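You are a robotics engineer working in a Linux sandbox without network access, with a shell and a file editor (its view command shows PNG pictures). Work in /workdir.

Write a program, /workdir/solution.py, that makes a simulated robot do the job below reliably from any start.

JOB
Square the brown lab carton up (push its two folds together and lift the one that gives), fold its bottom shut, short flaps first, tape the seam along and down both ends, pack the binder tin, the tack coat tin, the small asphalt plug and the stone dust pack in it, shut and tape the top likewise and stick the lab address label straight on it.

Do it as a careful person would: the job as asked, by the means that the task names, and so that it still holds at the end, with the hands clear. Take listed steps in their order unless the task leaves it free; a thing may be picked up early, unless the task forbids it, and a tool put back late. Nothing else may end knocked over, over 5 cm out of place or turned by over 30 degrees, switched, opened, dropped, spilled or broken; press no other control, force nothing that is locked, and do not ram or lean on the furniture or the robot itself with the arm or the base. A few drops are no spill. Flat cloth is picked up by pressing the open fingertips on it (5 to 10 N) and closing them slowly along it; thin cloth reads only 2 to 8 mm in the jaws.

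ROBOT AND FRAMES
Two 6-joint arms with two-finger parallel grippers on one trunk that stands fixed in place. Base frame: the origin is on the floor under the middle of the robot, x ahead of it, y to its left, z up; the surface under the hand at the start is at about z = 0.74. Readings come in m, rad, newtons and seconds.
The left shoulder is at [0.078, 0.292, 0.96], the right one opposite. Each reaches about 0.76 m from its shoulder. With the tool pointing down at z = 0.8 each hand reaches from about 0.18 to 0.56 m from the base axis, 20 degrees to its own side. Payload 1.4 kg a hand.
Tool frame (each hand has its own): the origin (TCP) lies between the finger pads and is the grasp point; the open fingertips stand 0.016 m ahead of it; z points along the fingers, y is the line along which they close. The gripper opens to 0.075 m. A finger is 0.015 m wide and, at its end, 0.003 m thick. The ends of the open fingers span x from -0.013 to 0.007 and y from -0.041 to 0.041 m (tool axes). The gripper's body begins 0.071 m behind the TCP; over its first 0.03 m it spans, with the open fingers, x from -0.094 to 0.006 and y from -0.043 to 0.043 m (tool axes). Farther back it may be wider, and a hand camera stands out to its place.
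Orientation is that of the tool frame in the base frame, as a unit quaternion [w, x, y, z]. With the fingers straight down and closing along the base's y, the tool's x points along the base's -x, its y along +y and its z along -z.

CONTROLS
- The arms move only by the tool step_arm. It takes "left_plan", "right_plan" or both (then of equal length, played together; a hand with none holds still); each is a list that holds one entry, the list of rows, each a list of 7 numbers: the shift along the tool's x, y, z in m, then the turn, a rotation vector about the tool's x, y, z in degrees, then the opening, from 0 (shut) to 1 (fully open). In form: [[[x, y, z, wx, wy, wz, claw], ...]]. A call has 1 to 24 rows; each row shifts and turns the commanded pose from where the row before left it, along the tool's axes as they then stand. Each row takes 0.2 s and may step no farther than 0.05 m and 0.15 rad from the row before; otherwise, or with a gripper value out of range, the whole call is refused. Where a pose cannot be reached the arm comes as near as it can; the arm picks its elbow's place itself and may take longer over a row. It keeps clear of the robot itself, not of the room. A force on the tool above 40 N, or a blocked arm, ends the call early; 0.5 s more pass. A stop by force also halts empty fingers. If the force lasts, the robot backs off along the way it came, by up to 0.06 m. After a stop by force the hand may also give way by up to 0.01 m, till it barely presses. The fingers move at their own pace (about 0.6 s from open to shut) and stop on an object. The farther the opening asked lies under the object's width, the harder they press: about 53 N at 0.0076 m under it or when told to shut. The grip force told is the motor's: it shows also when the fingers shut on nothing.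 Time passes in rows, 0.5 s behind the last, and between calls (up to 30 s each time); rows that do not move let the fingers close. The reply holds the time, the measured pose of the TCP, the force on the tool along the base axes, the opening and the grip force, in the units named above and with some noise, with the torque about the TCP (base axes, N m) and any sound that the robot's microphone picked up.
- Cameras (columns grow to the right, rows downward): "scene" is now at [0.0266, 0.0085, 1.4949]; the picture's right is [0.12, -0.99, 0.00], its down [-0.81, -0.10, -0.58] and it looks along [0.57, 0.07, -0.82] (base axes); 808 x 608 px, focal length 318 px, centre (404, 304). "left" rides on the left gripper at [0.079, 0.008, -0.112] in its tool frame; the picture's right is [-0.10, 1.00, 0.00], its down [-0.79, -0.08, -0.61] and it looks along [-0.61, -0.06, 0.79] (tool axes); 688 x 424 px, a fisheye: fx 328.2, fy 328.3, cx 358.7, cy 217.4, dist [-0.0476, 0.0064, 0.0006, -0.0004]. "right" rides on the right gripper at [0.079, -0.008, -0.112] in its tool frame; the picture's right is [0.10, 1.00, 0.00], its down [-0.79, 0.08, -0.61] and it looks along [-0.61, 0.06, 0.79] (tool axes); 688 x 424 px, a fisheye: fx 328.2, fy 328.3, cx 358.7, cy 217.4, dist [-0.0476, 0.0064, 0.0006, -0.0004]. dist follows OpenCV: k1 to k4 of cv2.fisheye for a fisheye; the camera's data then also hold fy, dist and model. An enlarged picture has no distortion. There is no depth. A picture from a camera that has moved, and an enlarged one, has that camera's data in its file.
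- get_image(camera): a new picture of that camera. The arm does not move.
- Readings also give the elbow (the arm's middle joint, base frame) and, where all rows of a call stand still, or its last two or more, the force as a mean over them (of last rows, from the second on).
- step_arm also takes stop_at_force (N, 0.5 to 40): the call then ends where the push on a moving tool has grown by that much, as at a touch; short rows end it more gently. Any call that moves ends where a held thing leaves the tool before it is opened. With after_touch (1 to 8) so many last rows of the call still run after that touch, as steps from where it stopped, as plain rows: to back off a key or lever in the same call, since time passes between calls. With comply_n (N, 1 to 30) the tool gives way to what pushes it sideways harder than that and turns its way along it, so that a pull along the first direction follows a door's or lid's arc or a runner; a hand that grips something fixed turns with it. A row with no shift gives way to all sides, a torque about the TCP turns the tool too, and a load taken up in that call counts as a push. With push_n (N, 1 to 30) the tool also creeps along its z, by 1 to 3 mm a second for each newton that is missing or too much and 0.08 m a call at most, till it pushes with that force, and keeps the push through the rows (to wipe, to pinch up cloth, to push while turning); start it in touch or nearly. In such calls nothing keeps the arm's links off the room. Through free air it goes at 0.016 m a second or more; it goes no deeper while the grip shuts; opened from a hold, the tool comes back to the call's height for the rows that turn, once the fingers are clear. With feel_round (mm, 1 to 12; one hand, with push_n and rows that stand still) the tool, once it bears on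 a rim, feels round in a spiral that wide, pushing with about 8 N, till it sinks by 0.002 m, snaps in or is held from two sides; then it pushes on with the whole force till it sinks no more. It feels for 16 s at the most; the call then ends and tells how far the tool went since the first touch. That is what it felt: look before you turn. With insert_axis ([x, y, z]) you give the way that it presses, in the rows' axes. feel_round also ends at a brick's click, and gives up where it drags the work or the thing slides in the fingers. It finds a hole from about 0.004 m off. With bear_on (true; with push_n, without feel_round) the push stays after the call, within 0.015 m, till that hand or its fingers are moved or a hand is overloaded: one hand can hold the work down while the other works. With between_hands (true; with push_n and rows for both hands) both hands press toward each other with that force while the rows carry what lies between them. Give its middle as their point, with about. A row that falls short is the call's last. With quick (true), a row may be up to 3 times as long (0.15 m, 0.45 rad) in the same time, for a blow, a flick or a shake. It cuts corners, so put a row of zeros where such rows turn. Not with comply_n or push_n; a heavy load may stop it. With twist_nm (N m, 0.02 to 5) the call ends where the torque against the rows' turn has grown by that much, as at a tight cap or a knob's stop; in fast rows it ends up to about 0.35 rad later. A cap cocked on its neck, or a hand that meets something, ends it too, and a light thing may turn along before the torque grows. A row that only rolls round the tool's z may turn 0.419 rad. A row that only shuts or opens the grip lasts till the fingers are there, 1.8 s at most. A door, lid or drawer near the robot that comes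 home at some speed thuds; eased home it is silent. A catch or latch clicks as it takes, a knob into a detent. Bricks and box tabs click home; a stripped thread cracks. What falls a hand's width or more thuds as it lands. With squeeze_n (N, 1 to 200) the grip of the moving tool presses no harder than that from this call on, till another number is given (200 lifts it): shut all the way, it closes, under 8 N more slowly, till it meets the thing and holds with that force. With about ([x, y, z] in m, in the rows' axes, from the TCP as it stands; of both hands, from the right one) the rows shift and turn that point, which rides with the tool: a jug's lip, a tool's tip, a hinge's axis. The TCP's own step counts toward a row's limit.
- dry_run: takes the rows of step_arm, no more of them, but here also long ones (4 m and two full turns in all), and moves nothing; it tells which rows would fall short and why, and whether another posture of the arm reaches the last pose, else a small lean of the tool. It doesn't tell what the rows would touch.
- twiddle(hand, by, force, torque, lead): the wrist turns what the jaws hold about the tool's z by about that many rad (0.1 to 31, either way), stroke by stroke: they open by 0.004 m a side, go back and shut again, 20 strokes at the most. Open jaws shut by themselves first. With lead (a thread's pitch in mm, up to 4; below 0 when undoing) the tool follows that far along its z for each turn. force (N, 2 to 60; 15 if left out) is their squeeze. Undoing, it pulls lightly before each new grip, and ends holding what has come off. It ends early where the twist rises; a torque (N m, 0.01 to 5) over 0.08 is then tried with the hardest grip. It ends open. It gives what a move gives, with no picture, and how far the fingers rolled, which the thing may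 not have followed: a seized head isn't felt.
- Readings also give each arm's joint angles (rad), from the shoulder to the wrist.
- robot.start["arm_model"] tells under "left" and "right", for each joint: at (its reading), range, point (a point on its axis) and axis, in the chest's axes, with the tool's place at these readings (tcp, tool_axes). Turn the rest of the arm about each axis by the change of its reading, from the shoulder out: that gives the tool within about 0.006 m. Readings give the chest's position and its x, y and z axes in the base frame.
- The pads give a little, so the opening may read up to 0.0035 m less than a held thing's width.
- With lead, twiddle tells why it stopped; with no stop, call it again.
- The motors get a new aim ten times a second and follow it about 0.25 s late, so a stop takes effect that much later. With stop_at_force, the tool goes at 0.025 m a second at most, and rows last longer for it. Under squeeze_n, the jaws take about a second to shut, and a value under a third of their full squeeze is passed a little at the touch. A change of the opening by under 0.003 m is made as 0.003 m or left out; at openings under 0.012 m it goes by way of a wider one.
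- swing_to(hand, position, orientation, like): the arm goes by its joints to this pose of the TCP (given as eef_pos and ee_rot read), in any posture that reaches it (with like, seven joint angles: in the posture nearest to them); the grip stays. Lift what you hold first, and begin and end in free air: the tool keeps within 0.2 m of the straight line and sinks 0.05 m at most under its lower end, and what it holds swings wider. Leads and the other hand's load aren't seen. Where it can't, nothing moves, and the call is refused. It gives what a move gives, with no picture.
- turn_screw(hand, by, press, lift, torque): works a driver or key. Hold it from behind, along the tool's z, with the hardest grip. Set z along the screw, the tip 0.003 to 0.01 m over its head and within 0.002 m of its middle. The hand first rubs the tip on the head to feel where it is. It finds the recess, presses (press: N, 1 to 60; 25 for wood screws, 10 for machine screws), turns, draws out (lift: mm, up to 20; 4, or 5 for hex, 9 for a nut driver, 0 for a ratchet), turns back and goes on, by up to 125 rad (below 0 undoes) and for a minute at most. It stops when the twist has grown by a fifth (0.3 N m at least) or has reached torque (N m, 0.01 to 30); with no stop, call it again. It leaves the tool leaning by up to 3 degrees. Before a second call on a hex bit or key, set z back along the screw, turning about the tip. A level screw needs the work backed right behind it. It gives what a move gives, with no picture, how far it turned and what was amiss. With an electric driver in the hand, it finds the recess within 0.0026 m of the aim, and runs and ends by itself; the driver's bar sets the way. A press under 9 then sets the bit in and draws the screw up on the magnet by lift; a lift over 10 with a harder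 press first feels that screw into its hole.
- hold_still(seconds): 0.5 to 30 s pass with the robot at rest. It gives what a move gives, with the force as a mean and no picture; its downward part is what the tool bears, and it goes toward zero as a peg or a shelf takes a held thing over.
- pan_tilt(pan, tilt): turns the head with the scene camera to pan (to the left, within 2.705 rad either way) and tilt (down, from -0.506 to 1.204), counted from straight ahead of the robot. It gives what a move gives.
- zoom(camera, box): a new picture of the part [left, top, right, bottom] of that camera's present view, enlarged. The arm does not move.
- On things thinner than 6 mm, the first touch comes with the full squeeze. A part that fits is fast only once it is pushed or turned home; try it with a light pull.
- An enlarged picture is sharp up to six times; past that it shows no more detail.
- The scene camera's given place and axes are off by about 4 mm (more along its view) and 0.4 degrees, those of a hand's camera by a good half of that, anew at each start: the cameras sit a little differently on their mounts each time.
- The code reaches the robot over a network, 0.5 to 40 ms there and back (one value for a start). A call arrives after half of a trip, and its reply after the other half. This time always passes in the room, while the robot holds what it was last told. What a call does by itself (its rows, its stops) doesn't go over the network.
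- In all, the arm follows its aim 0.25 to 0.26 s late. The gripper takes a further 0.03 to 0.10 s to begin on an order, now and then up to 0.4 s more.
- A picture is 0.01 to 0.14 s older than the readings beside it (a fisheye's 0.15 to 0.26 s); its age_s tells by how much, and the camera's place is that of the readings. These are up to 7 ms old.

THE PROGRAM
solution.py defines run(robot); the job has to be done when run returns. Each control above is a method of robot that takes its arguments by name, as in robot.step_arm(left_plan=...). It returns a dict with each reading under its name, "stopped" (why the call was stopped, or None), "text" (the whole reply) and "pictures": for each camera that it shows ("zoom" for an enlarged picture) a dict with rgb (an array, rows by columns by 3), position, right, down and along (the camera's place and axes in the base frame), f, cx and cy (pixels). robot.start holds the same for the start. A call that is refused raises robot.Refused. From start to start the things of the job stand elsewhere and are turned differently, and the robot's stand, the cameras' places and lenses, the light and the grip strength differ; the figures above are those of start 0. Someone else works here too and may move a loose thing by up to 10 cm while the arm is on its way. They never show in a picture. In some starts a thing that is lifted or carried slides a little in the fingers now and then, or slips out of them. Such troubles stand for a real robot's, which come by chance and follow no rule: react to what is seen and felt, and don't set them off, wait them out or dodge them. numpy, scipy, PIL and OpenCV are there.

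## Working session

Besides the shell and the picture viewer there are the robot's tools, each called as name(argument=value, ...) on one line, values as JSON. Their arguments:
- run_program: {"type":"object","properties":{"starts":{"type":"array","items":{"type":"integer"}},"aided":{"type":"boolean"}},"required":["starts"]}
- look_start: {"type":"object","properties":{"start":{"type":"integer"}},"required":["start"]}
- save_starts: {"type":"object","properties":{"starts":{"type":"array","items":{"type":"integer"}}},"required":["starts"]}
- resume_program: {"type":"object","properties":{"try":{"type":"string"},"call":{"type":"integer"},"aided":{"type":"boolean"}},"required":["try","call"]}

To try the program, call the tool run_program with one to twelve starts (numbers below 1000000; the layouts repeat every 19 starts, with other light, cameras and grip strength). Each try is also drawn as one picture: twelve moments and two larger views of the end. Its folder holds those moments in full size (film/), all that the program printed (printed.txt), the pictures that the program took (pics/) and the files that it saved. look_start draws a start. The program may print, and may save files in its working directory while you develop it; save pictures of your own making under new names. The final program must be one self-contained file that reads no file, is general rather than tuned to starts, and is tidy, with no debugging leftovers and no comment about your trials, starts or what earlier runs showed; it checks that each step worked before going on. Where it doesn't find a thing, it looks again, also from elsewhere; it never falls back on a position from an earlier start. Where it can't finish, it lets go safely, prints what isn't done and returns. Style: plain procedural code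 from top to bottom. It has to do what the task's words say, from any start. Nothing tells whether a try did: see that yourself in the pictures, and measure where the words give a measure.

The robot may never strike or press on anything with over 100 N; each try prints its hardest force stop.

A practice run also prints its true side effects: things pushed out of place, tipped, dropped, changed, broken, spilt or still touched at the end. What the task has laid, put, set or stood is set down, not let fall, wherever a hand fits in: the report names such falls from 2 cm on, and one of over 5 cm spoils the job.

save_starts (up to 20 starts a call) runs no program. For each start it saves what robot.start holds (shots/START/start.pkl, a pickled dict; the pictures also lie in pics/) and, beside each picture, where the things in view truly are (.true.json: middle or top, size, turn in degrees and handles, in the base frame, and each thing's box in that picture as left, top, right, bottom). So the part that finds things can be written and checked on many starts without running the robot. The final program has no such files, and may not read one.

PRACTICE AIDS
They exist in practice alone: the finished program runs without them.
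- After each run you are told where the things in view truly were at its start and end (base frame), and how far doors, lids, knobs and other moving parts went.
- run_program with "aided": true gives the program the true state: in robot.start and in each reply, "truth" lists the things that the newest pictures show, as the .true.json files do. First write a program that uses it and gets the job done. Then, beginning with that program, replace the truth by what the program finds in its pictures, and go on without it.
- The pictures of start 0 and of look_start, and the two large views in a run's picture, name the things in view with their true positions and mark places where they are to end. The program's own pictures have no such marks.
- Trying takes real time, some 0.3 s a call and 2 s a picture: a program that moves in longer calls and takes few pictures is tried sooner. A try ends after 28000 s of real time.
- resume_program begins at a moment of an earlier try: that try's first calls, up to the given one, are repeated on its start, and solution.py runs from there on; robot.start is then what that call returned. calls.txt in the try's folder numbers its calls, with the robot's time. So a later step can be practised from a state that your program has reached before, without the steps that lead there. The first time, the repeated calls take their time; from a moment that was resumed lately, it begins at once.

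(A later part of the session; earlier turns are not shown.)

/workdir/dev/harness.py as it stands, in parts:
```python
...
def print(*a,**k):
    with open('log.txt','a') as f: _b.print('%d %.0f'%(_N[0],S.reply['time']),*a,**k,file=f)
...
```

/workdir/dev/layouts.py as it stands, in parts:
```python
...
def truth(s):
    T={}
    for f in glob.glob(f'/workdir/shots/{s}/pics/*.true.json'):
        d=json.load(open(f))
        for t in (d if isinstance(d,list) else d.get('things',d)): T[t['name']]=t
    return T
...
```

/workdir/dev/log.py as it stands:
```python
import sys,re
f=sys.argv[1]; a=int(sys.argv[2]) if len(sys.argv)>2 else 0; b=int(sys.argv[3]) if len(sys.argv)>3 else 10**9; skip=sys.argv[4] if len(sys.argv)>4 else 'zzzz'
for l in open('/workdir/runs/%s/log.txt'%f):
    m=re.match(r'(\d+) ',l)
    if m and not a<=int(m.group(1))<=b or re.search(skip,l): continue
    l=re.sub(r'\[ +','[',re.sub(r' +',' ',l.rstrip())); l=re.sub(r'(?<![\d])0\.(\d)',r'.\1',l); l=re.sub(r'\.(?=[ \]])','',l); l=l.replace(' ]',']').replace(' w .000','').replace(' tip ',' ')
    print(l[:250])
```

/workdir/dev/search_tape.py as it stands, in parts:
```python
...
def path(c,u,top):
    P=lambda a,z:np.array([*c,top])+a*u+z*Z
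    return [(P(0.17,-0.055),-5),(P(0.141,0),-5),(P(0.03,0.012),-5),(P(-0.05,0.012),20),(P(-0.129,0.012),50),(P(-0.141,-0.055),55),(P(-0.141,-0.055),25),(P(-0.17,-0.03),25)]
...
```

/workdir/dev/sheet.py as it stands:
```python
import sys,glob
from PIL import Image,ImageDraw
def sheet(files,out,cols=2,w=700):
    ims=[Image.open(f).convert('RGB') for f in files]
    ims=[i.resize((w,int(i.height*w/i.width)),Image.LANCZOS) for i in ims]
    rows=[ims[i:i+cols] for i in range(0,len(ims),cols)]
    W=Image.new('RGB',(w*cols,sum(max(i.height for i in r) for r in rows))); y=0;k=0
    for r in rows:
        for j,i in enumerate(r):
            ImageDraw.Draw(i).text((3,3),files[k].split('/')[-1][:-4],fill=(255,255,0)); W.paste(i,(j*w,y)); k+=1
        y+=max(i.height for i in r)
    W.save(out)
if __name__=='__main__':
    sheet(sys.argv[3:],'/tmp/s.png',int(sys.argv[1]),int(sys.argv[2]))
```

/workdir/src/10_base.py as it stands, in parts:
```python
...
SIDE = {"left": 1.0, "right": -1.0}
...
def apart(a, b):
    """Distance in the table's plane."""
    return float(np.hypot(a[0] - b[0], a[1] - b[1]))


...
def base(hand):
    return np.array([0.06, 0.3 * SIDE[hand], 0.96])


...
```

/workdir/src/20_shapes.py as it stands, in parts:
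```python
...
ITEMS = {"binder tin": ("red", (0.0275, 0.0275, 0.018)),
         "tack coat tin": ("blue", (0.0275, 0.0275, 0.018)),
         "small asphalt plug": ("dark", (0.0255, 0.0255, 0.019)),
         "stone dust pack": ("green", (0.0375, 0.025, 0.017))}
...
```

```bash
cd /workdir; cat src/85_label.py src/90_run.py dev/harness.py dev/mock2.py dev/mockall.sh
```

```text
# ---------------------------------------------------------------- the label

THIRD = LABEL[0] / 3  # the label bends at its thirds
DIPS = (60, 68, 76, 83)


def pinching(point, forward, dip, style, opening=0.0):
    """The left hand with its lower fingertip at a point. The pads' plane dips along the label by
    an angle; the style tells which finger is the lower one and how the hand is swung in that plane."""
    side, swing = style
    z, down = cos(dip) * forward - sin(dip) * Z, -sin(dip) * forward - cos(dip) * Z
    return tip_at(point - opening / 2 * down, axes(side * cross(down, z), z) @ rot(Y, side * swing))


def pinch_depth(dip):
    """How far the lower fingertip can reach past the label's edge before the upper one meets the label."""
    return min(0.014, OPEN * cos(dip) / sin(dip) - 0.001)


def picking(label, dip, style, raised=0.0, opening=OPEN, back=-0.003):
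    """The lower finger at the label's overhanging end, which it has raised by an angle."""
    f = toward(label.yaw)
    edge = level(label.at, LABEL_Z) - (THIRD / 2 + back) * f + THIRD * (sin(raised) * Z - cos(raised) * f)
    return pinching(edge + pinch_depth(dip) * (cos(dip) * f - sin(dip) * Z), f, dip, style, opening)


def laying(middle, u, style, free, slope, up=0.0):
    """The hand when the label's far end is in its place and its free length slopes up by an angle."""
    point = middle + LABEL[0] / 2 * u + free * (sin(slope) * Z - cos(slope) * u) + up * Z
    return pinching(point, u, np.interp(slope, (5, 25, 56), (30, 35, 45)), style)


def label_place():
    centre, u, v = frame()
    return centre + (WALL / 2 + BOARD) * Z - 0.043 * v, u


def take_label():
    """Raise the overhanging end with one finger and shut the other on it."""
    label, (middle, u) = locate("label"), label_place()
    world, above_carton = obstacles(["label", "feeder"]), obstacles(["carton"])

    def measures(option):
        dip, style = option[0], option[1:]
        yield room("left", picking(label, dip, style, back=0.01), world, OPEN)
        yield room("left", moved(picking(label, dip, style, back=0.01), 0.04 * Z), world, OPEN)
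        yield room("left", moved(picking(label, dip, style, dip, 0.0), 0.05 * Z), world, 0.0)
        yield from (room("left", laying(middle, u, style, 0.1, slope, up), above_carton, 0.0) for slope, up in ((5, 0), (56, 0.04)))

    options = sorted(product(DIPS, (1, -1), range(-45, 46, 15)), key=lambda option: option[0] + abs(option[2]) / 2)
    dip, *style = choose(options, measures, "pinch the label", 0.01)
    travel({"left": moved(picking(label, dip, style, back=0.01), 0.04 * Z)}, OPEN)
    label = note("label", spot("left", "label"))
    ready = picking(label, dip, style, back=0.01)
    move({"left": [moved(ready, 0.006 * Z)]}, 0.008)
    settle({"left": moved(ready, 0.006 * Z)})
    offset = S.aim["left"][0] - ready[0] - 0.006 * Z
    move({"left": [moved(stop, offset) for stop in (ready, *(picking(label, dip, style, raised) for raised in (0, 15, 30)))]}, 0.003)
    for raised, opening in zip(np.linspace(30, dip, 6)[1:], np.linspace(OPEN, 0, 6)[1:]):
        S.claw["left"] = opening
        move({"left": [moved(picking(label, dip, style, raised, opening), offset)]}, 0.005)
    grip("left", 0.0, squeeze_n=200)
    shift("left", 0.08 * Z, 0.005)
    hanging = part((0, 0, 0.06), rot(Y, -style[0] * style[1]), (LABEL[1] / 2, 0.02, 0.06))
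    S.held["left"] = SimpleNamespace(name="label", width=width("left"), weight=0.0, centre=np.zeros(3), skin=skin([hanging]),
                                     style=style, free=LABEL[0] - pinch_depth(dip))
    del S.things["label"]
    park()
    if seen_from_head("label", label):
        S.held["left"] = None
        note("label", label)
        raise Trouble("the label stayed on its feeder")


def lay_label():
    """Its far end goes down first. The right hand holds it down while the left one pulls off the glue."""
    see_carton()
    load, (middle, u) = S.held["left"], label_place()

    def hand(slope, up=0.0):
        return laying(middle, u, load.style, load.free - 0.002, slope, up)

    def finger(along, force=0.0, up=0.0):
        return pushing("right", tip_at(middle + along * u + up * Z, tool(heading(u) + 170, 25, 0)), -force * Z)

    travel({"left": hand(56, 0.04)})
    move({"left": [hand(56, 0.012)]})
    settle({"left": hand(56, 0.012)})
    S.held["left"] = None
    move({"left": [hand(56, -0.002), *(hand(slope) for slope in (40, 25, 12, 6))]}, 0.005)
    travel({"right": finger(0.02, up=0.04)}, 0.0)
    move({"right": [finger(0.02), finger(0.02, 10)]}, 0.008)
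    grip("left", 0.012)
    shift("left", -0.03 * u + 0.004 * Z, 0.004)
    shift("left", -0.02 * u + 0.05 * Z, 0.006)
    park("left")
    for start, along in ((0.02, -0.04), (-0.04, 0.04)):
        move({"right": [finger(start), finger(start, up=0.02), finger(along, up=0.02), finger(along), finger(along, 8)]}, 0.008)
    move({"right": [finger(0.04), finger(0.04, up=0.05)]}, 0.012)


def stick_label():
    if "label" in S.things:
        take_label()
    if S.held["left"]:
        lay_label()
    park()
    see_carton()
    middle, u = label_place()
    fit = match(aimed(close_up(middle, 0.11), middle, 0.11, 300), "white",
                lambda n: placed(LOOKS["label"].parts, level(n, middle[2]), rot(Z, n[2])), [*middle[:2], heading(u)], [0.01, 0.01, 4])
    if fit.share < 0.65 or abs(fit.numbers[2] - heading(u)) > 10:
        raise Trouble("the label does not lie straight on the carton")


# ---------------------------------------------------------------- the job

def begin(robot):
    vars(S).clear()
    S.robot, S.reply, S.heard, S.things, S.gun_home = robot, robot.start, "", {}, None
    S.error = {"scene": np.zeros(6), "left": np.zeros(15), "right": np.zeros(15)}
    S.grey = {camera: np.full(3, 140.0) for camera in S.error}
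    S.held, S.claw, S.sent, S.aim = dict.fromkeys(SIDE), dict.fromkeys(SIDE, OPEN), {}, {}
    take_stock()
    ask("pan_tilt", pan=0.0, tilt=1.05)


def attempt(step, *arguments):
    """Try a step until it works, six times at most."""
    for _ in range(6):
        try:
            step(*arguments)
            return True
        except (Trouble, S.robot.Refused) as trouble:
            print(f"{step.__name__}: {trouble}")
        for _ in range(3):
            try:
                withdraw()
                break
            except (Trouble, S.robot.Refused) as trouble:
                print(f"withdraw: {trouble}")
    return False


STEPS = [("look at the table", look_round),
         ("calibrate the arms", calibrate),
         ("find the things", find_things),
         ("move the tape gun aside", stage_gun),
         ("slide the flat carton into place", drag_flat_carton),
         *((f"keep the {name} within reach", keep_in_reach, name) for name in ITEMS),
         ("square the carton up", square_carton),
         ("stand it bottom up", turn_carton, "on flaps"),
         ("fold its bottom shut", fold_flaps),
         ("tape its bottom", tape_seam),
         ("turn it over", turn_carton, "upright"),
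         *((f"pack the {name}", pack, name) for name in SLOTS),
         ("fold its top shut", fold_flaps),
         ("tape its top", tape_seam),
         ("stick the label on it", stick_label),
         ("put the tape gun back", return_gun)]


def run(robot):
    begin(robot)
    undone = [what for what, *_ in STEPS]
    for what, step, *arguments in STEPS:
        if attempt(step, *arguments):
            undone.remove(what)
        elif step is not stick_label:
            break
    attempt(let_go)
    if undone:
        print("Not done:", "; ".join(undone))
import pickle as _pickle, time as _time, os as _os, sys as _sys, builtins as _b, traceback as _tb
np.set_printoptions(precision=3,suppress=True,linewidth=220)
_G=globals(); TRACE=_G.get('TRACE',()); RESUME=_G.get('RESUME'); LAST=_G.get('LAST',99); ONLY=_G.get('ONLY')
_N=[0]; _TRUTH={}
def print(*a,**k):
    with open('log.txt','a') as f: _b.print('%d %.0f'%(_N[0],S.reply['time']),*a,**k,file=f)
_solve=solve_errors
def solve_errors(reference,pictures):
    _pickle.dump((reference,pictures,S.things,S.overview,S.table,_TRUTH),open('calib.pkl','wb'))
    r=_solve(reference,pictures); print('solved',len(r[2]),(r[0]['scene']*1000).round(1),*[(np.degrees(r[0][h][:6]).round(1),(r[0][h][6:]*1000).round(0)) for h in SIDE])
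    return r
_ask=ask
def ask(control,**kw):
    r=_ask(control,**kw); _N[0]+=1
    for t in r.get('truth') or []: _TRUTH[t['name']]=dict(t,n=_N[0])
    h=[l for l in r['text'].split('\n') if l.startswith('heard')]
    if any('thud' in l for l in h): print('  !!',*h)
    if r.get('stopped') and 'stop_at_force' not in kw: print('  !! stopped',r['stopped'])
    return r
def _t(n,age=3):
    t=_TRUTH.get(n); return t if t and t['n']>=_N[0]-age else None
def _g(p):
    """truth -> the program's frame"""
    p=np.array(p,float); a,d=getattr(S,'gauge',(0,np.zeros(2))); return rot(Z,a)@p+[*d,0]
_find=find_things
def find_things():
    _find(); P=[(th.at,_TRUTH[_NAME.get(n,n)]['centre'][:2]) for n,th in S.things.items() if n in LOOKS and _NAME.get(n,n) in _TRUTH]
    if len(P)>2:
        A,B=np.array(P).transpose(1,0,2); a,b=A-A.mean(0),B-B.mean(0); ang=np.degrees(np.arctan2((b[:,0]*a[:,1]-b[:,1]*a[:,0]).sum(),(a*b).sum()))
        S.gauge=(ang,A.mean(0)-rot(Z,ang)[:2,:2]@B.mean(0)); print('  gauge %.2f'%ang,((A.mean(0)-B.mean(0))*1000).round(1),[((x-_g([*y,0])[:2])*1000).round().tolist() for x,y in P])
def _carton():
    g=lambda n:_t(('brown lab carton '+n).strip()); l,r,f,b=g('left wall'),g('right wall'),g(''),g('back wall'); s=''; c=yaw=None
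    if l and r:
        l,r=np.array(l['centre']),np.array(r['centre']); c=(l+r)/2; yaw=heading(r-l)
    elif f and b: c=(np.array(f['centre'])+b['centre'])/2; yaw=f['yaw']
    elif f and (l or r):
        w=l or r; yaw=f['yaw']; c=np.array(w['centre'])+(1 if l else -1)*0.127*toward(yaw)
    a=lambda n:'%.0f'%g(n)['now'] if g(n) else '-'
    s='wall %s bot %s top %s'%(a('left wall') if g('left wall') else a('right wall'),*[','.join(a(f'{n} {e} flap') for n in('left','right','back','front')) for e in('bottom','top')])
    if l is not None and r is not None: s='L%s R%s '%(_g(l),_g(r))*('carry_carton' in FINE)+s
    return (None,None,s) if c is None else (_g(c),yaw+getattr(S,'gauge',[0])[0],s)
_NAME={'gun':'red tape gun','label':'lab address label','feeder':'label feeder'}
def _err(name,th):
    t=_t(_NAME.get(name,name))
    if not t or not th: return '%s %s'%(name,None if not th else th.at.round(3))
    return '%s err %s %s'%(name,((th.at-_g(t['centre'])[:2])*1000).round(1),'%.1f'%((th.yaw-t['yaw']-90*(name=='label')+90)%180-90) if name in('gun','label',PACK) else '')
_match=match; _M=[None]; _MS=[]
def match(*a,**k):
    _M[0]=_match(*a,**k); _MS.append(_M[0]); return _M[0]
_see=see_carton
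def see_carton(*a,**k):
    try: th=_see(*a,**k)
    except Trouble: print('  see_carton failed',max(_MS[-max(1,len(a)):],key=lambda m:m.score),_carton()); raise
    c,yaw,s=_carton()
    print('  carton',th.stance,th.at.round(3),'%.1f fold %.1f'%(th.yaw,th.fold),'share %.2f'%max(_MS[-max(1,len(a)):],key=lambda m:m.score).share,*(('err',((th.at-c[:2])*1000).round(1),'%.1f'%((th.yaw-yaw+90)%180-90)) if c is not None else ()),s); return th
_refine=refine
def refine(name,picture,guess):
    th=_refine(name,picture,guess)
    if picture is not S.overview: print('  seen',picture.camera,_err(name,th),'share %.2f vis %.2f'%(_M[0].share,_M[0].visible))
    return th
_regauge=regauge_gun
def regauge_gun(*a,**k):
    g=S.held['right'].grasp
    _regauge(*a,**k); h=S.held['right'].grasp; t=_t('red tape gun',1)
    print('  regauge',(g[1].T@(h[0]-g[0])*1000).round(1),'%.1f'%np.degrees(rotvec(g[1].T@h[1])[1]),t and 't%s'%t['tilt'],S.heard[-25:])
_taped=taped
def taped(picture,*a):
    ok=_taped(picture,*a); print('  taped',picture.camera,ok)
    cv2.imwrite('tail_%04d_%s_%s.png'%(_N[0],picture.camera,ok),aimed(picture,(a[0]+a[1])/2,0.14,200).rgb[...,::-1].astype(np.uint8)); return ok
_choose=choose
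def brief(o):
    if isinstance(o,SimpleNamespace): return '(%.2f %.2f %.0f)'%(*o.at[:2],o.yaw)
    if isinstance(o,np.ndarray): return str(o.round(3)) if o.ndim==1 else 'z'+str(o[:,2].round(2))
    if isinstance(o,(tuple,list)): return '['+' '.join(map(brief,o))+']'
    return str(o)
def choose(options,measure,what,*a):
    o=_choose(options,measure,what,*a); print('  choose',what,brief(o),'%.0f'%(1000*min(measure(o)))); return o
_play=play
FINE=_G.get('FINE',{})
def play(paths,**k):
    fine=[FINE[f.name] for f in _tb.extract_stack() if f.name in FINE]; n=max(map(len,paths.values()))
    if fine and n>fine[0] and not any(f.name in('travel','park') for f in _tb.extract_stack()):
        for i in range(0,n,fine[0]): play({h:p[i:i+fine[0]] or p[-1:] for h,p in paths.items()},**k)
        return
    try: r=_play(paths,**k)
    except Trouble:
        print('  !! at',[(f.name,f.lineno) for f in _tb.extract_stack()][-4:-1],*[(h,tip(h),S.reply[h+'_force']) for h in SIDE]); ask('get_image',camera='scene'); raise
    st=[f for f in _tb.extract_stack() if f.name in TRACE]
    if st and not any(f.name in('travel','park') for f in _tb.extract_stack()):
        if _G.get('ZOOM'): cv2.imwrite('z%04d.png'%_N[0],close_up(np.array(_G['ZOOM'][:3]),_G['ZOOM'][3]).rgb[...,::-1])
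        else: ask('get_image',camera='scene')
        c,yaw,s=_carton(); o=''
        for h in paths:
            p,R=pose(h); o+=' %s tip %s off %s F %s w %.3f'%(h[0],tip(h),((p-S.aim[h][0])*1000).round(0),np.round(S.reply[h+'_force']),width(h))
            if st[-1].name=='carry_carton': o=o[:o.rindex(' off')]+' y%.0f F%.0f'%(R[1,1]*100,S.reply[h+'_force'][1])
            if S.held[h] and (t:=_t(_NAME.get(S.held[h].name,S.held[h].name))): o+=' %s %s y%s t%s'%(S.held[h].name[:3],_g(t['centre']),t['yaw'],t['tilt'])
        if 'label' in st[-1].name and (t:=_t('lab address label',1)): s='lab %s y%.1f t%s %s'%(_g(t['centre']),t['yaw']+S.gauge[0],t['tilt'],t['foot_top_z'])
        print('   ',st[-1].name[:6],st[-1].lineno,o,'|',None if c is None else c.round(3),None if yaw is None else round(yaw,1),s,S.heard[-30:].replace('heard: ',''))
    return r
def _tails(tag):
    park(); see_carton(); centre,u,v=frame(); pics={}
    for hand,side in SIDE.items():
        target=centre-side*LONG/2*u+0.02*Z
        stop=next(viewpoints(hand,target,unit(-side*u+0.8*Z-0.3*v),0.2,0.3),None)
        if stop: travel({hand:stop}); wait(0.5); pics[hand]=aimed(photo(hand),target,0.12,300); cv2.imwrite('tail_%s_%s.png'%(tag,hand),pics[hand].rgb[...,::-1].astype(np.uint8))
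    _pickle.dump((pics,S.things['carton']),open('tail_%s.pkl'%tag,'wb')); park()
def _state(): return {k:v for k,v in vars(S).items() if k not in('robot','reply')}
def run(robot):
    first=0
    global RESUME
    if isinstance(RESUME,list):
        def _when(r):
            n=_pickle.load(open('/workdir/runs/%s/ckpt%d.pkl'%r,'rb'))['calls']
            return next(float(l.split()[1]) for l in open('/workdir/runs/%s/calls.txt'%r[0]) if l.split()[0]==str(n))
        RESUME=min(RESUME,key=lambda r:abs(_when(r)-robot.start['time']))
    if RESUME:
        vars(S).update(_pickle.load(open('/workdir/runs/%s/ckpt%d.pkl'%RESUME,'rb'))); S.robot,S.reply=robot,robot.start; first=RESUME[1]; _N[0]=S.calls
    else: begin(robot)
    steps=list(enumerate(STEPS))[first:LAST+1] if not ONLY else [(n,STEPS[n] if isinstance(n,int) else n) for n in ONLY if not isinstance(n,int) or n>=first]
    for k,(number,(what,step,*arguments)) in enumerate(steps):
        number=number if isinstance(number,int) else 50+k
        S.calls=_N[0]; _pickle.dump(_state(),open('ckpt%d.pkl'%number,'wb')); print('== step',number,what,'cpu %.0f'%_time.process_time())
        try: ok=attempt(_G[step.__name__] if not isinstance(step,str) else _G[step],*arguments)
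        except Exception: print(_tb.format_exc()); _b.print('CRASH in',what); return
        if ok and what.startswith('tape') and _G.get('TAILS'):
            try: _tails(what.split()[-1])
            except Exception: print(_tb.format_exc())
        if not ok: print('FAILED',what); _b.print('FAILED',what); return
    S.calls=_N[0]; _pickle.dump(_state(),open('ckpt%d.pkl'%(number+1),'wb')); print('== end')
    park(); ask('get_image',camera='scene'); print(_carton())
"""kinematic mock of the real program: python3 dev/mock2.py 0 1 2 ... ; perception is replaced by the truth"""
import sys,glob,pickle,time,traceback,collections,numpy as np
sys.path.insert(0,'/workdir/dev')
from layouts import truth
np.set_printoptions(precision=3,suppress=True,linewidth=200)
for f in sorted(glob.glob('/workdir/src/[0-9]*.py')): exec(compile(open(f).read(),f,'exec'))
NAMES={'gun':'red tape gun','label':'lab address label'}
class Mock:
    class Refused(Exception): pass
    def __init__(s,n):
        s.start=pickle.load(open(f'/workdir/shots/{n}/start.pkl','rb')); s.T=truth(n)
        f=f'/workdir/runs/070_start{n}/b.pkl'
        if n in(4,8,13,17): s.T.update({t['name']:t for t in pickle.load(open(f,'rb'))['truth']})
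        if n==15: s.T['red tape gun']=dict(centre=[0.37,-0.275,0.769],yaw=10)
        s.r={k:v for k,v in s.start.items() if k not in('pictures','truth')}; s.P={h:read_pose(s.r,h) for h in SIDE}; s.low={}; s.calls=0; s.pics=0
    def reply(s,dt=0.0,**k):
        s.r['time']+=dt; s.calls+=1
        for h in SIDE: s.r[h+'_eef_pos']=list(s.P[h][0]); s.r[h+'_ee_rot']=list(np.roll(Rotation.from_matrix(s.P[h][1]).as_quat(),1))
        return {**s.r,'text':'','stopped':None,**k}
    def mark(s,what,value):
        names=[f.name for f in traceback.extract_stack() if '/src/' in f.filename and f.name not in('run','attempt','play','ask','move','shift','travel','<listcomp>','park','settle','grip')]
        key=('/'.join(names[-2:]),what)
        s.low[key]=min(s.low.get(key,1),value)
    def step_arm(s,**kw):
        pl={h:kw[h+'_plan'][0] for h in SIDE if h+'_plan' in kw}; n=len(next(iter(pl.values())))
        assert all(len(r)==n for r in pl.values()) and 1<=n<=24
        for i in range(n):
            for h,rows in pl.items():
                r=np.array(rows[i]); assert np.linalg.norm(r[:3])<=0.05 and np.linalg.norm(np.radians(r[3:6]))<=0.15 and 0<=r[6]<=1
                p,R=s.P[h]; s.P[h]=(p+R@r[:3],R@turned(np.radians(r[3:6]))); s.r[h+'_grip_width']=max(0.075*r[6],s.between(h))
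                if CHECK and (i%2 or i==n-1):
                    pts,rad,_=arm_cloud(h,s.P[h] if not NOISE else true_pose(h,inverse(h,s.P[h]),S.error[h]),s.r[h+'_grip_width']+0.008*(s.between(h)>0))
                    s.mark(h+' body',(gaps(stacked(BODY),pts)-rad).min())
                    for name,th in S.things.items():
                        if name!='carton' and not(NOISE and any(f.name in('take','take_label','drag_item') for f in traceback.extract_stack()) and name!='feeder') and name not in [l.name for l in S.held.values() if l]: s.mark(h+' '+name,(gaps(stacked(shape(name,th)),pts)-rad).min())
            if CHECK and (i%2 or i==n-1):
                d=raw_arms(s.P,False); fr=[x for x in traceback.extract_stack() if '/src/' in x.filename]
                s.mark('arms'+(' L%d %s'%([x for x in fr if x.name in('tape_seam','lay_label','fold_short_flaps','fold_long_flap','carry_carton') or x is fr[1]][-1].lineno,nearest(s.P)) if d<0.003 else ''),d)
        return s.reply(0.2*n+0.5,stopped='touch' if 'stop_at_force' in kw else None)
    def between(s,h): return 0.0
    def hold_still(s,seconds): return s.reply(seconds)
    def pan_tilt(s,pan,tilt): return s.reply(1)
    def swing_to(s,hand,position,orientation,like):
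        s.P[hand]=(np.array(position),Rotation.from_quat(np.roll(orientation,-1)).as_matrix()); return s.reply(1)
def photo(camera): S.robot.pics+=1
def close_up(*a): S.robot.pics+=1
def corrected(p,e): return p
def noisy():
    if not NOISE: return S.error
    g=S.robot.rng; e=dict(S.error)
    for h in SIDE: e[h]=np.r_[np.radians(g.uniform(-1,1,6)*[0.7,1.2,0.7,6,4,4.5]),g.uniform(-1,1,3)*[0.016,0.005,0.006],np.zeros(6)]
    return e
NOISE=next((int(a[2:]) for a in sys.argv if a.startswith('-n')),0)
def solve_errors(ref,pics): return noisy(),S.things['poster'],['left','right']*10
def look_round():
    park(); T=S.robot.T; t=T['brown lab carton inside']; a=t['yaw']; at=(np.array(t['top'])+0.0445*toward(a+90)+0.085*toward(a))[:2]
    front,mid=TABLES[S.robot.n]; S.table=np.array([front,front+0.7,mid-0.7,mid+0.7]); S.overview=None
    S.things={'poster':SimpleNamespace(at=np.array([front+0.46,mid]),yaw=0.0,lean=30.0),'carton':SimpleNamespace(at=at,yaw=a,stance='lying',fold=2.0,upper=(0,0,0,0),lower=(0,0,0,0))}
    for n in('gun','label',*ITEMS):
        t=T[NAMES.get(n,n)]; note(n,SimpleNamespace(at=np.array(t['centre'][:2]),yaw=t['yaw']+90*(n=='label')))
TABLES=pickle.load(open('/workdir/dev/tables.pkl','rb'))
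exec(open('/workdir/dev/mock_stubs.py').read())
import inspect
def nearest(P):
    cl=[]
    for hand in SIDE:
        points,radii,joints=arm_cloud(hand,P[hand],None,False)
        names=sum([[nm]*len(b) for nm,b in zip(('f','f','plate','b1','b2','cam','stalk'),hand_blocks(0.0))],[])+['fore']*8+['wr']*2+['up']*14
        cl.append((np.vstack([points,np.linspace(joints[1],joints[2],14)]),np.r_[radii,np.full(14,0.027)],names))
    (a,ra,na),(b,rb,nb)=cl; D=cdist(a,b)-ra[:,None]-rb; i,j=np.unravel_index(D.argmin(),D.shape); return na[i]+'-'+nb[j]
exec(inspect.getsource(whole_arm).replace("whole_arm","raw_arm").replace("command(hand, aim)","aim")); exec(inspect.getsource(between_arms).replace("between_arms","raw_arms").replace("whole_arm","raw_arm"))
_play=play
def play(paths,**k):
    if '-a' in sys.argv and len(paths)==2 and any(x.name=='fold_short_flaps' for x in traceback.extract_stack()): print([round(1000*between_arms({h:p[min(k,len(p)-1)] for h,p in paths.items()})) for k in range(len(paths['left']))][-12:])
    for h,p in paths.items():
        for a in p[::2]+p[-1:]: S.robot.mark(h+' limit',0.1*freedom(h,eased(h,a))+0.004)
        if '-l' in sys.argv:
            f=[freedom(h,eased(h,a)) for a in p]; i=int(np.argmin(f))
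            if f[i]<-0.02: print('  limit',h,'%.2f'%f[i],i,len(p),p[i][0],inverse(h,p[i]),[(x.name,x.lineno) for x in traceback.extract_stack() if '/src/' in x.filename][2:5])
    return _play(paths,**k)
CHECK='-q' not in sys.argv
if __name__=='__main__':
  for n in [int(a) for a in sys.argv[1:] if a.isdigit()] or range(19):
    M=Mock(n); M.n=n; M.rng=np.random.default_rng(n+100*NOISE); t0=time.process_time()
    try: run(M)
    except Exception: print(''.join(traceback.format_exc().splitlines(True)[-7:]))
    print(f"== {n}: t={M.r['time']:.0f} calls={M.calls} pics={M.pics} cpu={time.process_time()-t0:.1f}",'; '.join(f'{a} {b} {v*1000:.0f}' for (a,b),v in M.low.items() if v<0.003))
#!/bin/bash
cd /workdir
(python3 dev/mock2.py $@ 0 1 2 3 4 5 6 7 8 > /tmp/m1.txt 2>&1 & python3 dev/mock2.py $@ 9 10 11 12 13 14 15 16 17 18 > /tmp/m2.txt 2>&1; wait); cat /tmp/m1.txt /tmp/m2.txt | grep -v '^  *File\|^     \|^$' | cut -c1-330
```

```bash
cd /workdir; cat src/65_squaring.py; sed -n 1,139p src/50_calibrate.py | grep -n "def \|viewpoints" ; sed -n '/^def viewpoints/,/^$/p' src/50_calibrate.py; cat dev/errs.py dev/sub.py dev/lib.py
```

```text
# ---------------------------------------------------------------- squaring the carton

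def frame(carton=None):
    carton = carton or S.things["carton"]
    return carton_centre(carton), toward(carton.yaw), toward(carton.yaw + 90)


def fold_poses(carton, back=0.0):
    """Shut fingertips at the two folds of the lying carton, which is how it is pushed open."""
    centre, u, v = frame(carton)
    corner = (LONG / 2 + BOARD + SHORT / 2 * cos(carton.fold) + back) * u
    steep, upright = ramp(carton.fold, 55, 85), tool(carton.yaw + 90)
    low, high = TABLE + 0.006 + 0.007 * steep, TABLE + 0.005 + SHORT * sin(carton.fold) - 0.007 * steep
    return {"left": tip_at(level(centre - corner, low), rot(v, -40 - 18 * ramp(carton.fold, 88, 115)) @ upright, -0.003 * Y),
            "right": tip_at(level(centre + corner, high), rot(v, 30) @ upright, 0.003 * Y)}


def drag_flat_carton():
    """Slide the flat carton, with a fingertip of each hand on it, to where both folds can be reached."""
    def measures(place):
        yield spacing("carton", place)
        world = obstacles(["carton", "table"])
        yield from (room(hand, pose, world, 0) for hand, pose in fold_poses(place, 0.02).items())

    for _ in range(4):
        survey()
        carton = see_carton()
        front = max(0.31, S.table[0] + 0.11)
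        place = choose([changed(carton, at=np.array([front + dx, y]), yaw=-90.0) for dx, y in
                        product((0, 0.02, -0.015), (-0.1, -0.12, -0.08, -0.14, -0.16, -0.18, -0.06, -0.04))], measures, "open the carton", 0.02)
        if apart(carton.at, place.at) < 0.02 and abs(carton.yaw - place.yaw) < 5:
            return
        ways = [[changed(carton, at=carton.at + (place.at - carton.at) * s ** np.array([a, b]), yaw=carton.yaw + (place.yaw - carton.yaw) * s ** c)
                 for s in np.linspace(0, 1, 9)] for a, b, c in product((1, 0.5, 2), repeat=3)]
        way, _ = roomiest(ways, lambda way: (spacing("carton", stop) for stop in way[1:]), min(0.012, spacing("carton", carton)))

        def tips(stop, height):
            return {hand: tip_at(level(stop.at, TABLE + height) - 0.11 * side * toward(stop.yaw),
                                 tool(stop.yaw + 90 - 25 * side, 20 * ramp(stop.at[0], 0.3, 0.45)))
                    for hand, side in SIDE.items()}

        travel(tips(carton, 0.05), 0.0)
        if apart(see_carton().at, carton.at) > 0.02:
            continue
        move(together(tips(carton, 0.03), tips(carton, 0.004)), 0.005)
        move(together(*(tips(stop, 0.004) for stop in way)))
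        for _ in range(3):
            move({hand: [moved(S.aim[hand], level(goal[0] - pose(hand)[0], 0).clip(-0.02, 0.02))] for hand, goal in tips(place, 0).items()})
        move(together(tips(note("carton", place), 0.012), tips(place, 0.06)), 0.015)
    raise Trouble("the flat carton would not slide")


def break_folds(carton):
    """Push the two folds of the flat carton together and lift the right one until it gives."""
    _, u, _ = frame(carton)
    outside = fold_poses(carton, 0.015)
    travel({hand: moved(pose, 0.04 * Z) for hand, pose in outside.items()}, 0.0)
    if apart(see_carton().at, carton.at) > 0.01:
        raise Trouble("the carton has been moved")
    move(together({hand: moved(pose, 0.012 * Z) for hand, pose in outside.items()}))
    move(together({hand: moved(pose, -0.016 * Z) for hand, pose in outside.items()}), 0.003)
    heights = {"left": tip("left")[2] + 0.002, "right": tip("right")[2] + 0.008}
    outside = {hand: moved(pose, (heights[hand] - tip_of(pose)[2]) * Z) for hand, pose in outside.items()}
    move(together({hand: moved(pose, 0.003 * Z) for hand, pose in outside.items()}))
    settle(outside)
    start = (tip("right") - tip("left")) @ u
    for step in range(1, 11):
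        move({hand: [moved(S.aim[hand], 0.0045 * side * u + 0.7 * (heights[hand] - tip(hand)[2]) * Z)] for hand, side in SIDE.items()})
        span = (tip("right") - tip("left")) @ u
        if span > start - 0.009 * step + 0.014:
            break
    if abs(span - LONG - SHORT - 0.003) > 0.022:
        raise Trouble("the fingertips missed the carton's folds")
    held = {hand: (tip(hand) - 0.016 * outside[hand][1][:, 2], outside[hand][1]) for hand in SIDE}
    for force, up in ((4, 0), (8, 0), (10, 0.015), (10, 0.035), (14, 0.035), (17, 0.035), (20, 0.035), (23, 0.035)):
        poses = {"left": held["left"], "right": moved(held["right"], up * Z)}
        press_between(poses, force)
        if np.linalg.norm(tip("right") - tip("left")) < span - 0.006:
            return held
    raise Trouble("the carton's folds did not give")


def press_between(poses, force):
    way = unit(tip_of(poses["right"]) - tip_of(poses["left"]))
    move({hand: [pushing(hand, poses[hand], SIDE[hand] * force * way - (hand == "left") * Z)] for hand in SIDE}, 0.008)


def refolded(carton, fold, slide=0.0):
    """The lying carton opened to another angle about its left fold, and slid to the right."""
    along = SHORT / 2 * (cos(fold) - cos(carton.fold)) + slide
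    return changed(carton, at=carton.at + along * toward(carton.yaw)[:2], fold=fold)


def bend_open(carton, errors):
    """Lead the upper fold on its arc past square, since the carton springs back. While it stands
    square it is pushed to the right, which gives the left hand room to lean away."""
    least, world = np.clip(refolded(carton, 90).at[1] + 0.09, 0, 0.08), obstacles(["carton", "table"])
    slide = choose(least + np.arange(0, 0.061, 0.015), lambda slide: (
        room(hand, pose, world, 0) for hand, pose in fold_poses(refolded(carton, 119, slide)).items()), "open the carton", 0.022)

    def poses(fold, share, back=0.0):
        nominal = fold_poses(refolded(carton, fold, share * slide), back)
        return {hand: moved(nominal[hand], errors[hand]) for hand in SIDE}

    for fold in (20, 30, 45, 60, 75, 88):
        if fold > carton.fold:
            press_between(poses(fold, 0), np.interp(fold, (45, 60, 75), (11, 7, 4)))
    for fold in (88, 100, 110, 119):
        press_between(poses(fold, 1), 4)
    wait(12)
    move(together(*(poses(fold, 1) for fold in (108, 96, 84, 74))))
    move(together({hand: moved(pose, 0.02 * Z) for hand, pose in poses(74, 1, 0.035).items()}))
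    note("carton", refolded(carton, 76.0, slide))


def lean_over(carton):
    """A fingertip on the upper wall leans the carton over as far as it goes; then it springs back to square."""
    def poses(fold, force, up=0.0, back=0.002):
        leant = refolded(carton, fold)
        point = level(leant.at, TABLE + 2 * BOARD + SHORT * sin(fold) + up) + (SHORT / 2 * cos(fold) + 0.08) * toward(carton.yaw)
        stop = fold_poses(refolded(carton, min(fold, 98)), back)["left"]
        return {"left": moved(stop, ramp(fold, 98, 125) * (0.15 * Z - 0.13 * toward(carton.yaw))),
                "right": pushing("right", tip_at(point, tool(carton.yaw + 90)), -force * Z)}

    travel({hand: moved(pose, 0.015 * Z) for hand, pose in poses(carton.fold, 0, 0.02, 0.03).items()}, 0.0)
    move(together(poses(carton.fold, 0, 0.004), poses(carton.fold, 4)), 0.006)
    move(together(*(poses(fold, 5) for fold in np.linspace(carton.fold, 137, 9)[1:])), 0.011)
    wait(25)
    move({"right": [poses(fold, 2)["right"] for fold in (130, 120, 110, 100, 90)] + [poses(88, 0, 0.04)["right"]]})
    note("carton", refolded(carton, 90.0))


def square_carton():
    for _ in range(5):
        survey()
        known = S.things["carton"]
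        carton = see_carton(known, *(refolded(known, fold) for fold in (FLAT, 30.0, 55.0, 80.0)))
        if carton.fold > 84:
            return
        if carton.fold > 70:
            lean_over(carton)
        elif carton.fold < 25:
            note("carton", refolded(carton, FLAT))
            drag_flat_carton()
            carton = S.things["carton"]
            held, nominal = break_folds(carton), fold_poses(carton)
            bend_open(carton, {hand: held[hand][0] - nominal[hand][0] for hand in SIDE})
        else:
            travel({hand: moved(pose, 0.015 * Z) for hand, pose in fold_poses(carton, 0.03).items()}, 0.0)
            move(together(fold_poses(carton, 0.004)), 0.005)
            bend_open(carton, dict.fromkeys(SIDE, np.zeros(3)))
        park()
        wait(3)
    raise Trouble("the carton does not stay square")


10:def brightness(picture):
14:def sheet_edges(picture, sheet):
32:def print_marks(picture, sheet, margin):
40:def sightings(picture, sheet, known):
53:def softened(misses):
58:def solve_errors(reference, pictures):
69:    def unpack(numbers):
74:    def misses(numbers):
81:    def residuals(numbers, slack):
93:def viewpoints(hand, target, facing, near, far):
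105:def varied(hand, poses, count):
118:def calibrate():
124:        poses = [pose for pose in viewpoints(hand, sheet.centre, unit(0.5 * side * Y - sheet.R[:, 0]), 0.25, 0.45)
def viewpoints(hand, target, facing, near, far):
    """Poses with plenty of room from which a hand's camera sees a point from about a direction."""
    lens, sight = LENS + 0.008 * SIDE[hand] * Y, unit([-0.45, -0.05 * SIDE[hand], 0.89])
    chance, world = np.random.default_rng(0), obstacles()
    for _ in range(1500):
        away = unit(facing + 0.6 * chance.normal(size=3))
        R = axes(unit(cross(away, chance.normal(size=3))), -away) @ axes(unit(cross(sight, Y)), sight).T
        pose = target + chance.uniform(near, far) * away - R @ lens, R
        if away @ facing > 0.6 and room(hand, pose, world) > 0.045:
            yield pose

import sys,re,glob
for d in sorted(glob.glob('/workdir/runs/%s*'%sys.argv[1])):
    print('#',d.split('/')[-1]); step=''; last=None
    for l in open(d+'/log.txt'):
        m=re.match(r'(\d+) (\d+) (.*)',l.rstrip())
        if not m: print('   ',l.rstrip()[:150]); continue
        n,t,x=m.groups()
        if x.startswith('== step'): step=x.split()[2]; continue
        if x.startswith(' ') and 'thud' not in x and 'failed' not in x or x.startswith(('solved','(','== end')): continue
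        x=re.sub(r'; the commanded.*|the move was stopped: |, approached as far as the arm can|stopped in ','',x.strip())[:130]
        print(' ',n,'s'+step,x if x!=last else '"'); last=x
def sub(f,a,b,n=1):
    import glob
    f=glob.glob('/workdir/src/%s*'%f)[0] if f[0].isdigit() else '/workdir/'+f
    s=open(f).read(); assert s.count(a)==n,(f,a,s.count(a)); open(f,'w').write(s.replace(a,b))
import glob,pickle,sys,numpy as np
np.set_printoptions(precision=3,suppress=True,linewidth=200)
for f in sorted(glob.glob('/workdir/src/[0-9]*.py')): exec(compile(open(f).read(),f,'exec'))
def load(run,n):
    vars(S).clear(); vars(S).update(pickle.load(open(f'/workdir/runs/{run}/ckpt{n}.pkl','rb')))
def detail(poses,w=(0.0,0.022),n=4):
    cl=[]
    for hand,o in zip(SIDE,w):
        points,radii,joints=arm_cloud(hand,poses[hand],o,False)
        names=sum([[nm]*len(b) for nm,b in zip(('f','f','plate','b1','b2','cam','stalk'),hand_blocks(0.0))],[])+['fore%d'%i for i in range(8)]+['wr1','wr2']+['up%d'%i for i in range(14)]
        cl.append((np.vstack([points,np.linspace(joints[1],joints[2],14)]),np.r_[radii,np.full(14,0.027)],np.array(names)))
    (a,ra,na),(b,rb,nb)=cl; D=cdist(a,b)-ra[:,None]-rb; seen={}; g=lambda s:s.rstrip('0123456789') if s[0] in 'fuw' else s
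    for k in np.argsort(D.ravel())[:6000]:
        i,j=np.unravel_index(k,D.shape); seen.setdefault((g(na[i]),g(nb[j])),(na[i],nb[j],round(D[i,j]*1000)))
    return ', '.join(' '.join(map(str,v)) for v in list(seen.values())[:n])
```

```bash
cd /workdir; cat > /tmp/a.py <<'E'
import sys; sys.path.insert(0,'dev')
exec(open('dev/lib.py').read())
from layouts import truth
for n in range(19):
    T=truth(n); o=[]
    for k in ITEMS:
        if k in T:
            c=T[k]['centre']; o.append('%.2f,%5.2f d%.2f'%(c[0],c[1],min(apart(base(h),c) for h in SIDE)))
        else: o.append('?')
    t=T.get('lab address label'); 
    print(n,' | '.join(o), t and (np.round(t['centre'][:2],2),t['yaw']))
E
python3 /tmp/a.py; ls runs/086_start146/pics | tail -30 | tr '\n' ' '; python3 dev/log.py 086_start146 620 700 | cut -c1-150 | head -40
```

```text
0 0.66,-0.01 d0.66 | 0.73,-0.35 d0.67 | 0.76,-0.27 d0.70 | 0.67, 0.18 d0.62 (array([0.39, 0.35]), -53.0)
1 0.62, 0.18 d0.57 | 0.63,-0.47 d0.59 | 0.70,-0.36 d0.64 | 0.68, 0.32 d0.62 (array([0.4 , 0.33]), -90.0)
2 0.49, 0.14 d0.46 | 0.57,-0.21 d0.52 | 0.50, 0.03 d0.52 | 0.53, 0.23 d0.47 (array([0.3 , 0.43]), -90.0)
3 0.54, 0.12 d0.51 | 0.61,-0.47 d0.58 | 0.65,-0.34 d0.59 | 0.53, 0.36 d0.47 (array([0.31, 0.29]), -82.0)
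4 0.67, 0.34 d0.61 | 0.69,-0.44 d0.64 | 0.62, 0.05 d0.61 | 0.56, 0.42 d0.51 (array([0.4 , 0.33]), -90.0)
5 0.56, 0.33 d0.50 | 0.54,-0.41 d0.49 | 0.52,-0.07 d0.52 | 0.44, 0.46 d0.41 (array([0.3 , 0.33]), -90.0)
6 0.63, 0.36 d0.58 | 0.76,-0.34 d0.70 | 0.66, 0.18 d0.62 | 0.54, 0.38 d0.48 (array([0.39, 0.44]), -88.0)
7 0.66, 0.19 d0.61 | 0.54,-0.55 d0.54 | 0.68,-0.45 d0.64 | 0.71, 0.27 d0.65 (array([0.43, 0.27]), -97.0)
8 0.52, 0.07 d0.52 | 0.73,-0.37 d0.68 | 0.56,-0.05 d0.56 | 0.50, 0.40 d0.45 (array([0.25, 0.32]), -107.0)
9 0.69, 0.06 d0.67 | 0.66,-0.10 d0.63 | 0.72,-0.34 d0.66 | 0.64, 0.31 d0.58 (array([0.46, 0.38]), -90.0)
10 0.35, 0.55 d0.38 | 0.66,-0.29 d0.60 | 0.56,-0.19 d0.51 | 0.51, 0.34 d0.46 (array([0.29, 0.42]), -88.0)
11 0.32, 0.40 d0.28 | 0.72,-0.35 d0.66 | 0.70,-0.25 d0.64 | 0.63, 0.57 d0.63 (array([0.43, 0.45]), -57.0)
12 0.53, 0.20 d0.48 | 0.54,-0.25 d0.49 | 0.53, 0.10 d0.51 | 0.63, 0.31 d0.57 (array([0.38, 0.38]), -95.0)
13 0.47, 0.31 d0.41 | 0.55,-0.27 d0.49 | 0.52, 0.14 d0.49 | 0.46, 0.51 d0.45 (array([0.29, 0.4 ]), -126.0)
14 0.56,-0.02 d0.57 | 0.63,-0.57 d0.63 | 0.63,-0.37 d0.58 | 0.59, 0.24 d0.53 (array([0.36, 0.26]), -98.0)
15 0.57, 0.14 d0.53 | 0.68,-0.22 d0.63 | 0.64,-0.42 d0.59 | 0.60, 0.48 d0.57 (array([0.44, 0.44]), -106.0)
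16 0.31, 0.41 d0.27 | 0.58,-0.42 d0.53 | 0.67,-0.26 d0.61 | 0.61, 0.33 d0.55 (array([0.4 , 0.38]), -90.0)
17 0.54, 0.20 d0.50 | 0.45,-0.57 d0.48 | 0.57, 0.06 d0.57 | 0.64, 0.35 d0.59 (array([0.39, 0.28]), -55.0)
18 0.57, 0.28 d0.51 | 0.53,-0.22 d0.48 | 0.57,-0.42 d0.52 | 0.45, 0.36 d0.39 (array([0.3 , 0.28]), -90.0)
600_left.json 600_left.png 604_right.json 604_right.png 607_right.json 607_right.png 609_scene.json 609_scene.png 610_zoom.json 610_zoom.png 611_zoom.json 611_zoom.png 612_scene.json 612_scene.png 613_zoom.json 613_zoom.png 614_zoom.json 614_zoom.png 615_zoom.json 615_zoom.png 618_left.json 618_left.png 621_left.json 621_left.png 624_left.json 624_left.png 628_right.json 628_right.png 631_right.json 631_right.png 
```

```bash
cd /workdir; ls runs/086_start146/*.pkl | tr '\n' ' '; cat runs/086_start146/pics/628_right.json | head -c 900; echo; tail -n 25 runs/086_start146/log.txt | cut -c1-170; python3 dev/sheet.py 2 700 runs/086_start146/pics/628_right.png runs/086_start146/pics/631_right.png runs/086_start146/pics/612_scene.png runs/086_start146/pics/613_zoom.png
```

```text
runs/086_start146/calib.pkl runs/086_start146/ckpt0.pkl runs/086_start146/ckpt1.pkl runs/086_start146/ckpt10.pkl runs/086_start146/ckpt11.pkl runs/086_start146/ckpt12.pkl runs/086_start146/ckpt13.pkl runs/086_start146/ckpt14.pkl runs/086_start146/ckpt15.pkl runs/086_start146/ckpt16.pkl runs/086_start146/ckpt2.pkl runs/086_start146/ckpt3.pkl runs/086_start146/ckpt4.pkl runs/086_start146/ckpt5.pkl runs/086_start146/ckpt6.pkl runs/086_start146/ckpt7.pkl runs/086_start146/ckpt8.pkl runs/086_start146/ckpt9.pkl runs/086_start146/tail_bottom.pkl {"position": [0.2801, -0.435, 0.8912], "right": [0.0384, 0.9811, 0.1898], "down": [0.2909, -0.1927, 0.9371], "along": [0.956, 0.0192, -0.2927], "f": 328.2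, "cx": 358.7, "cy": 217.4, "fy": 328.3, "dist": [-0.0476, 0.0064, 0.0006, -0.0004], "model": "fisheye", "age_s": 0.229}
545 935   seen scene tack coat tin None share 0.93 vis 0.28
546 935   carton upright [ 0.398 -0.114] -91.9 fold 90.0 share 0.94 err [ 4.1 -0.1] 0.1 wall 90 bot -,-,-,- top -,0,-,-
546 935   choose put the carton (0.39 -0.12 -90) 67
548 935   seen scene tack coat tin None share 0.93 vis 0.31
549 935   seen scene tack coat tin None share 0.94 vis 0.31
550 935   seen scene tack coat tin None share 0.93 vis 0.31
553 940   seen left tack coat tin None share 0.50 vis 0.00
556 943   seen left tack coat tin None share 0.50 vis 0.00
559 948   seen left tack coat tin None share 0.50 vis 0.00
563 955   seen right tack coat tin None share 0.50 vis 0.00
566 961   seen right tack coat tin None share 0.50 vis 0.00
566 961 pack: the tack coat tin was not found
569 965   seen scene tack coat tin None share 0.93 vis 0.31
570 965   carton upright [ 0.398 -0.114] -91.9 fold 90.0 share 0.94 err [ 4.1 -0.6] 0.1 wall 90 bot -,-,-,- top -,0,-,-
570 965   choose put the carton (0.39 -0.12 -90) 67
572 965   seen scene tack coat tin None share 0.93 vis 0.30
573 965   seen scene tack coat tin None share 0.94 vis 0.29
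574 965   seen scene tack coat tin None share 0.93 vis 0.30
577 970   seen left tack coat tin None share 0.50 vis 0.00
580 973   seen left tack coat tin None share 0.50 vis 0.00
583 978   seen left tack coat tin None share 0.50 vis 0.00
587 985   seen right tack coat tin None share 0.50 vis 0.00
590 991   seen right tack coat tin None share 0.50 vis 0.00
590 991 pack: the tack coat tin was not found
591 995 FAILED pack the tack coat tin
```

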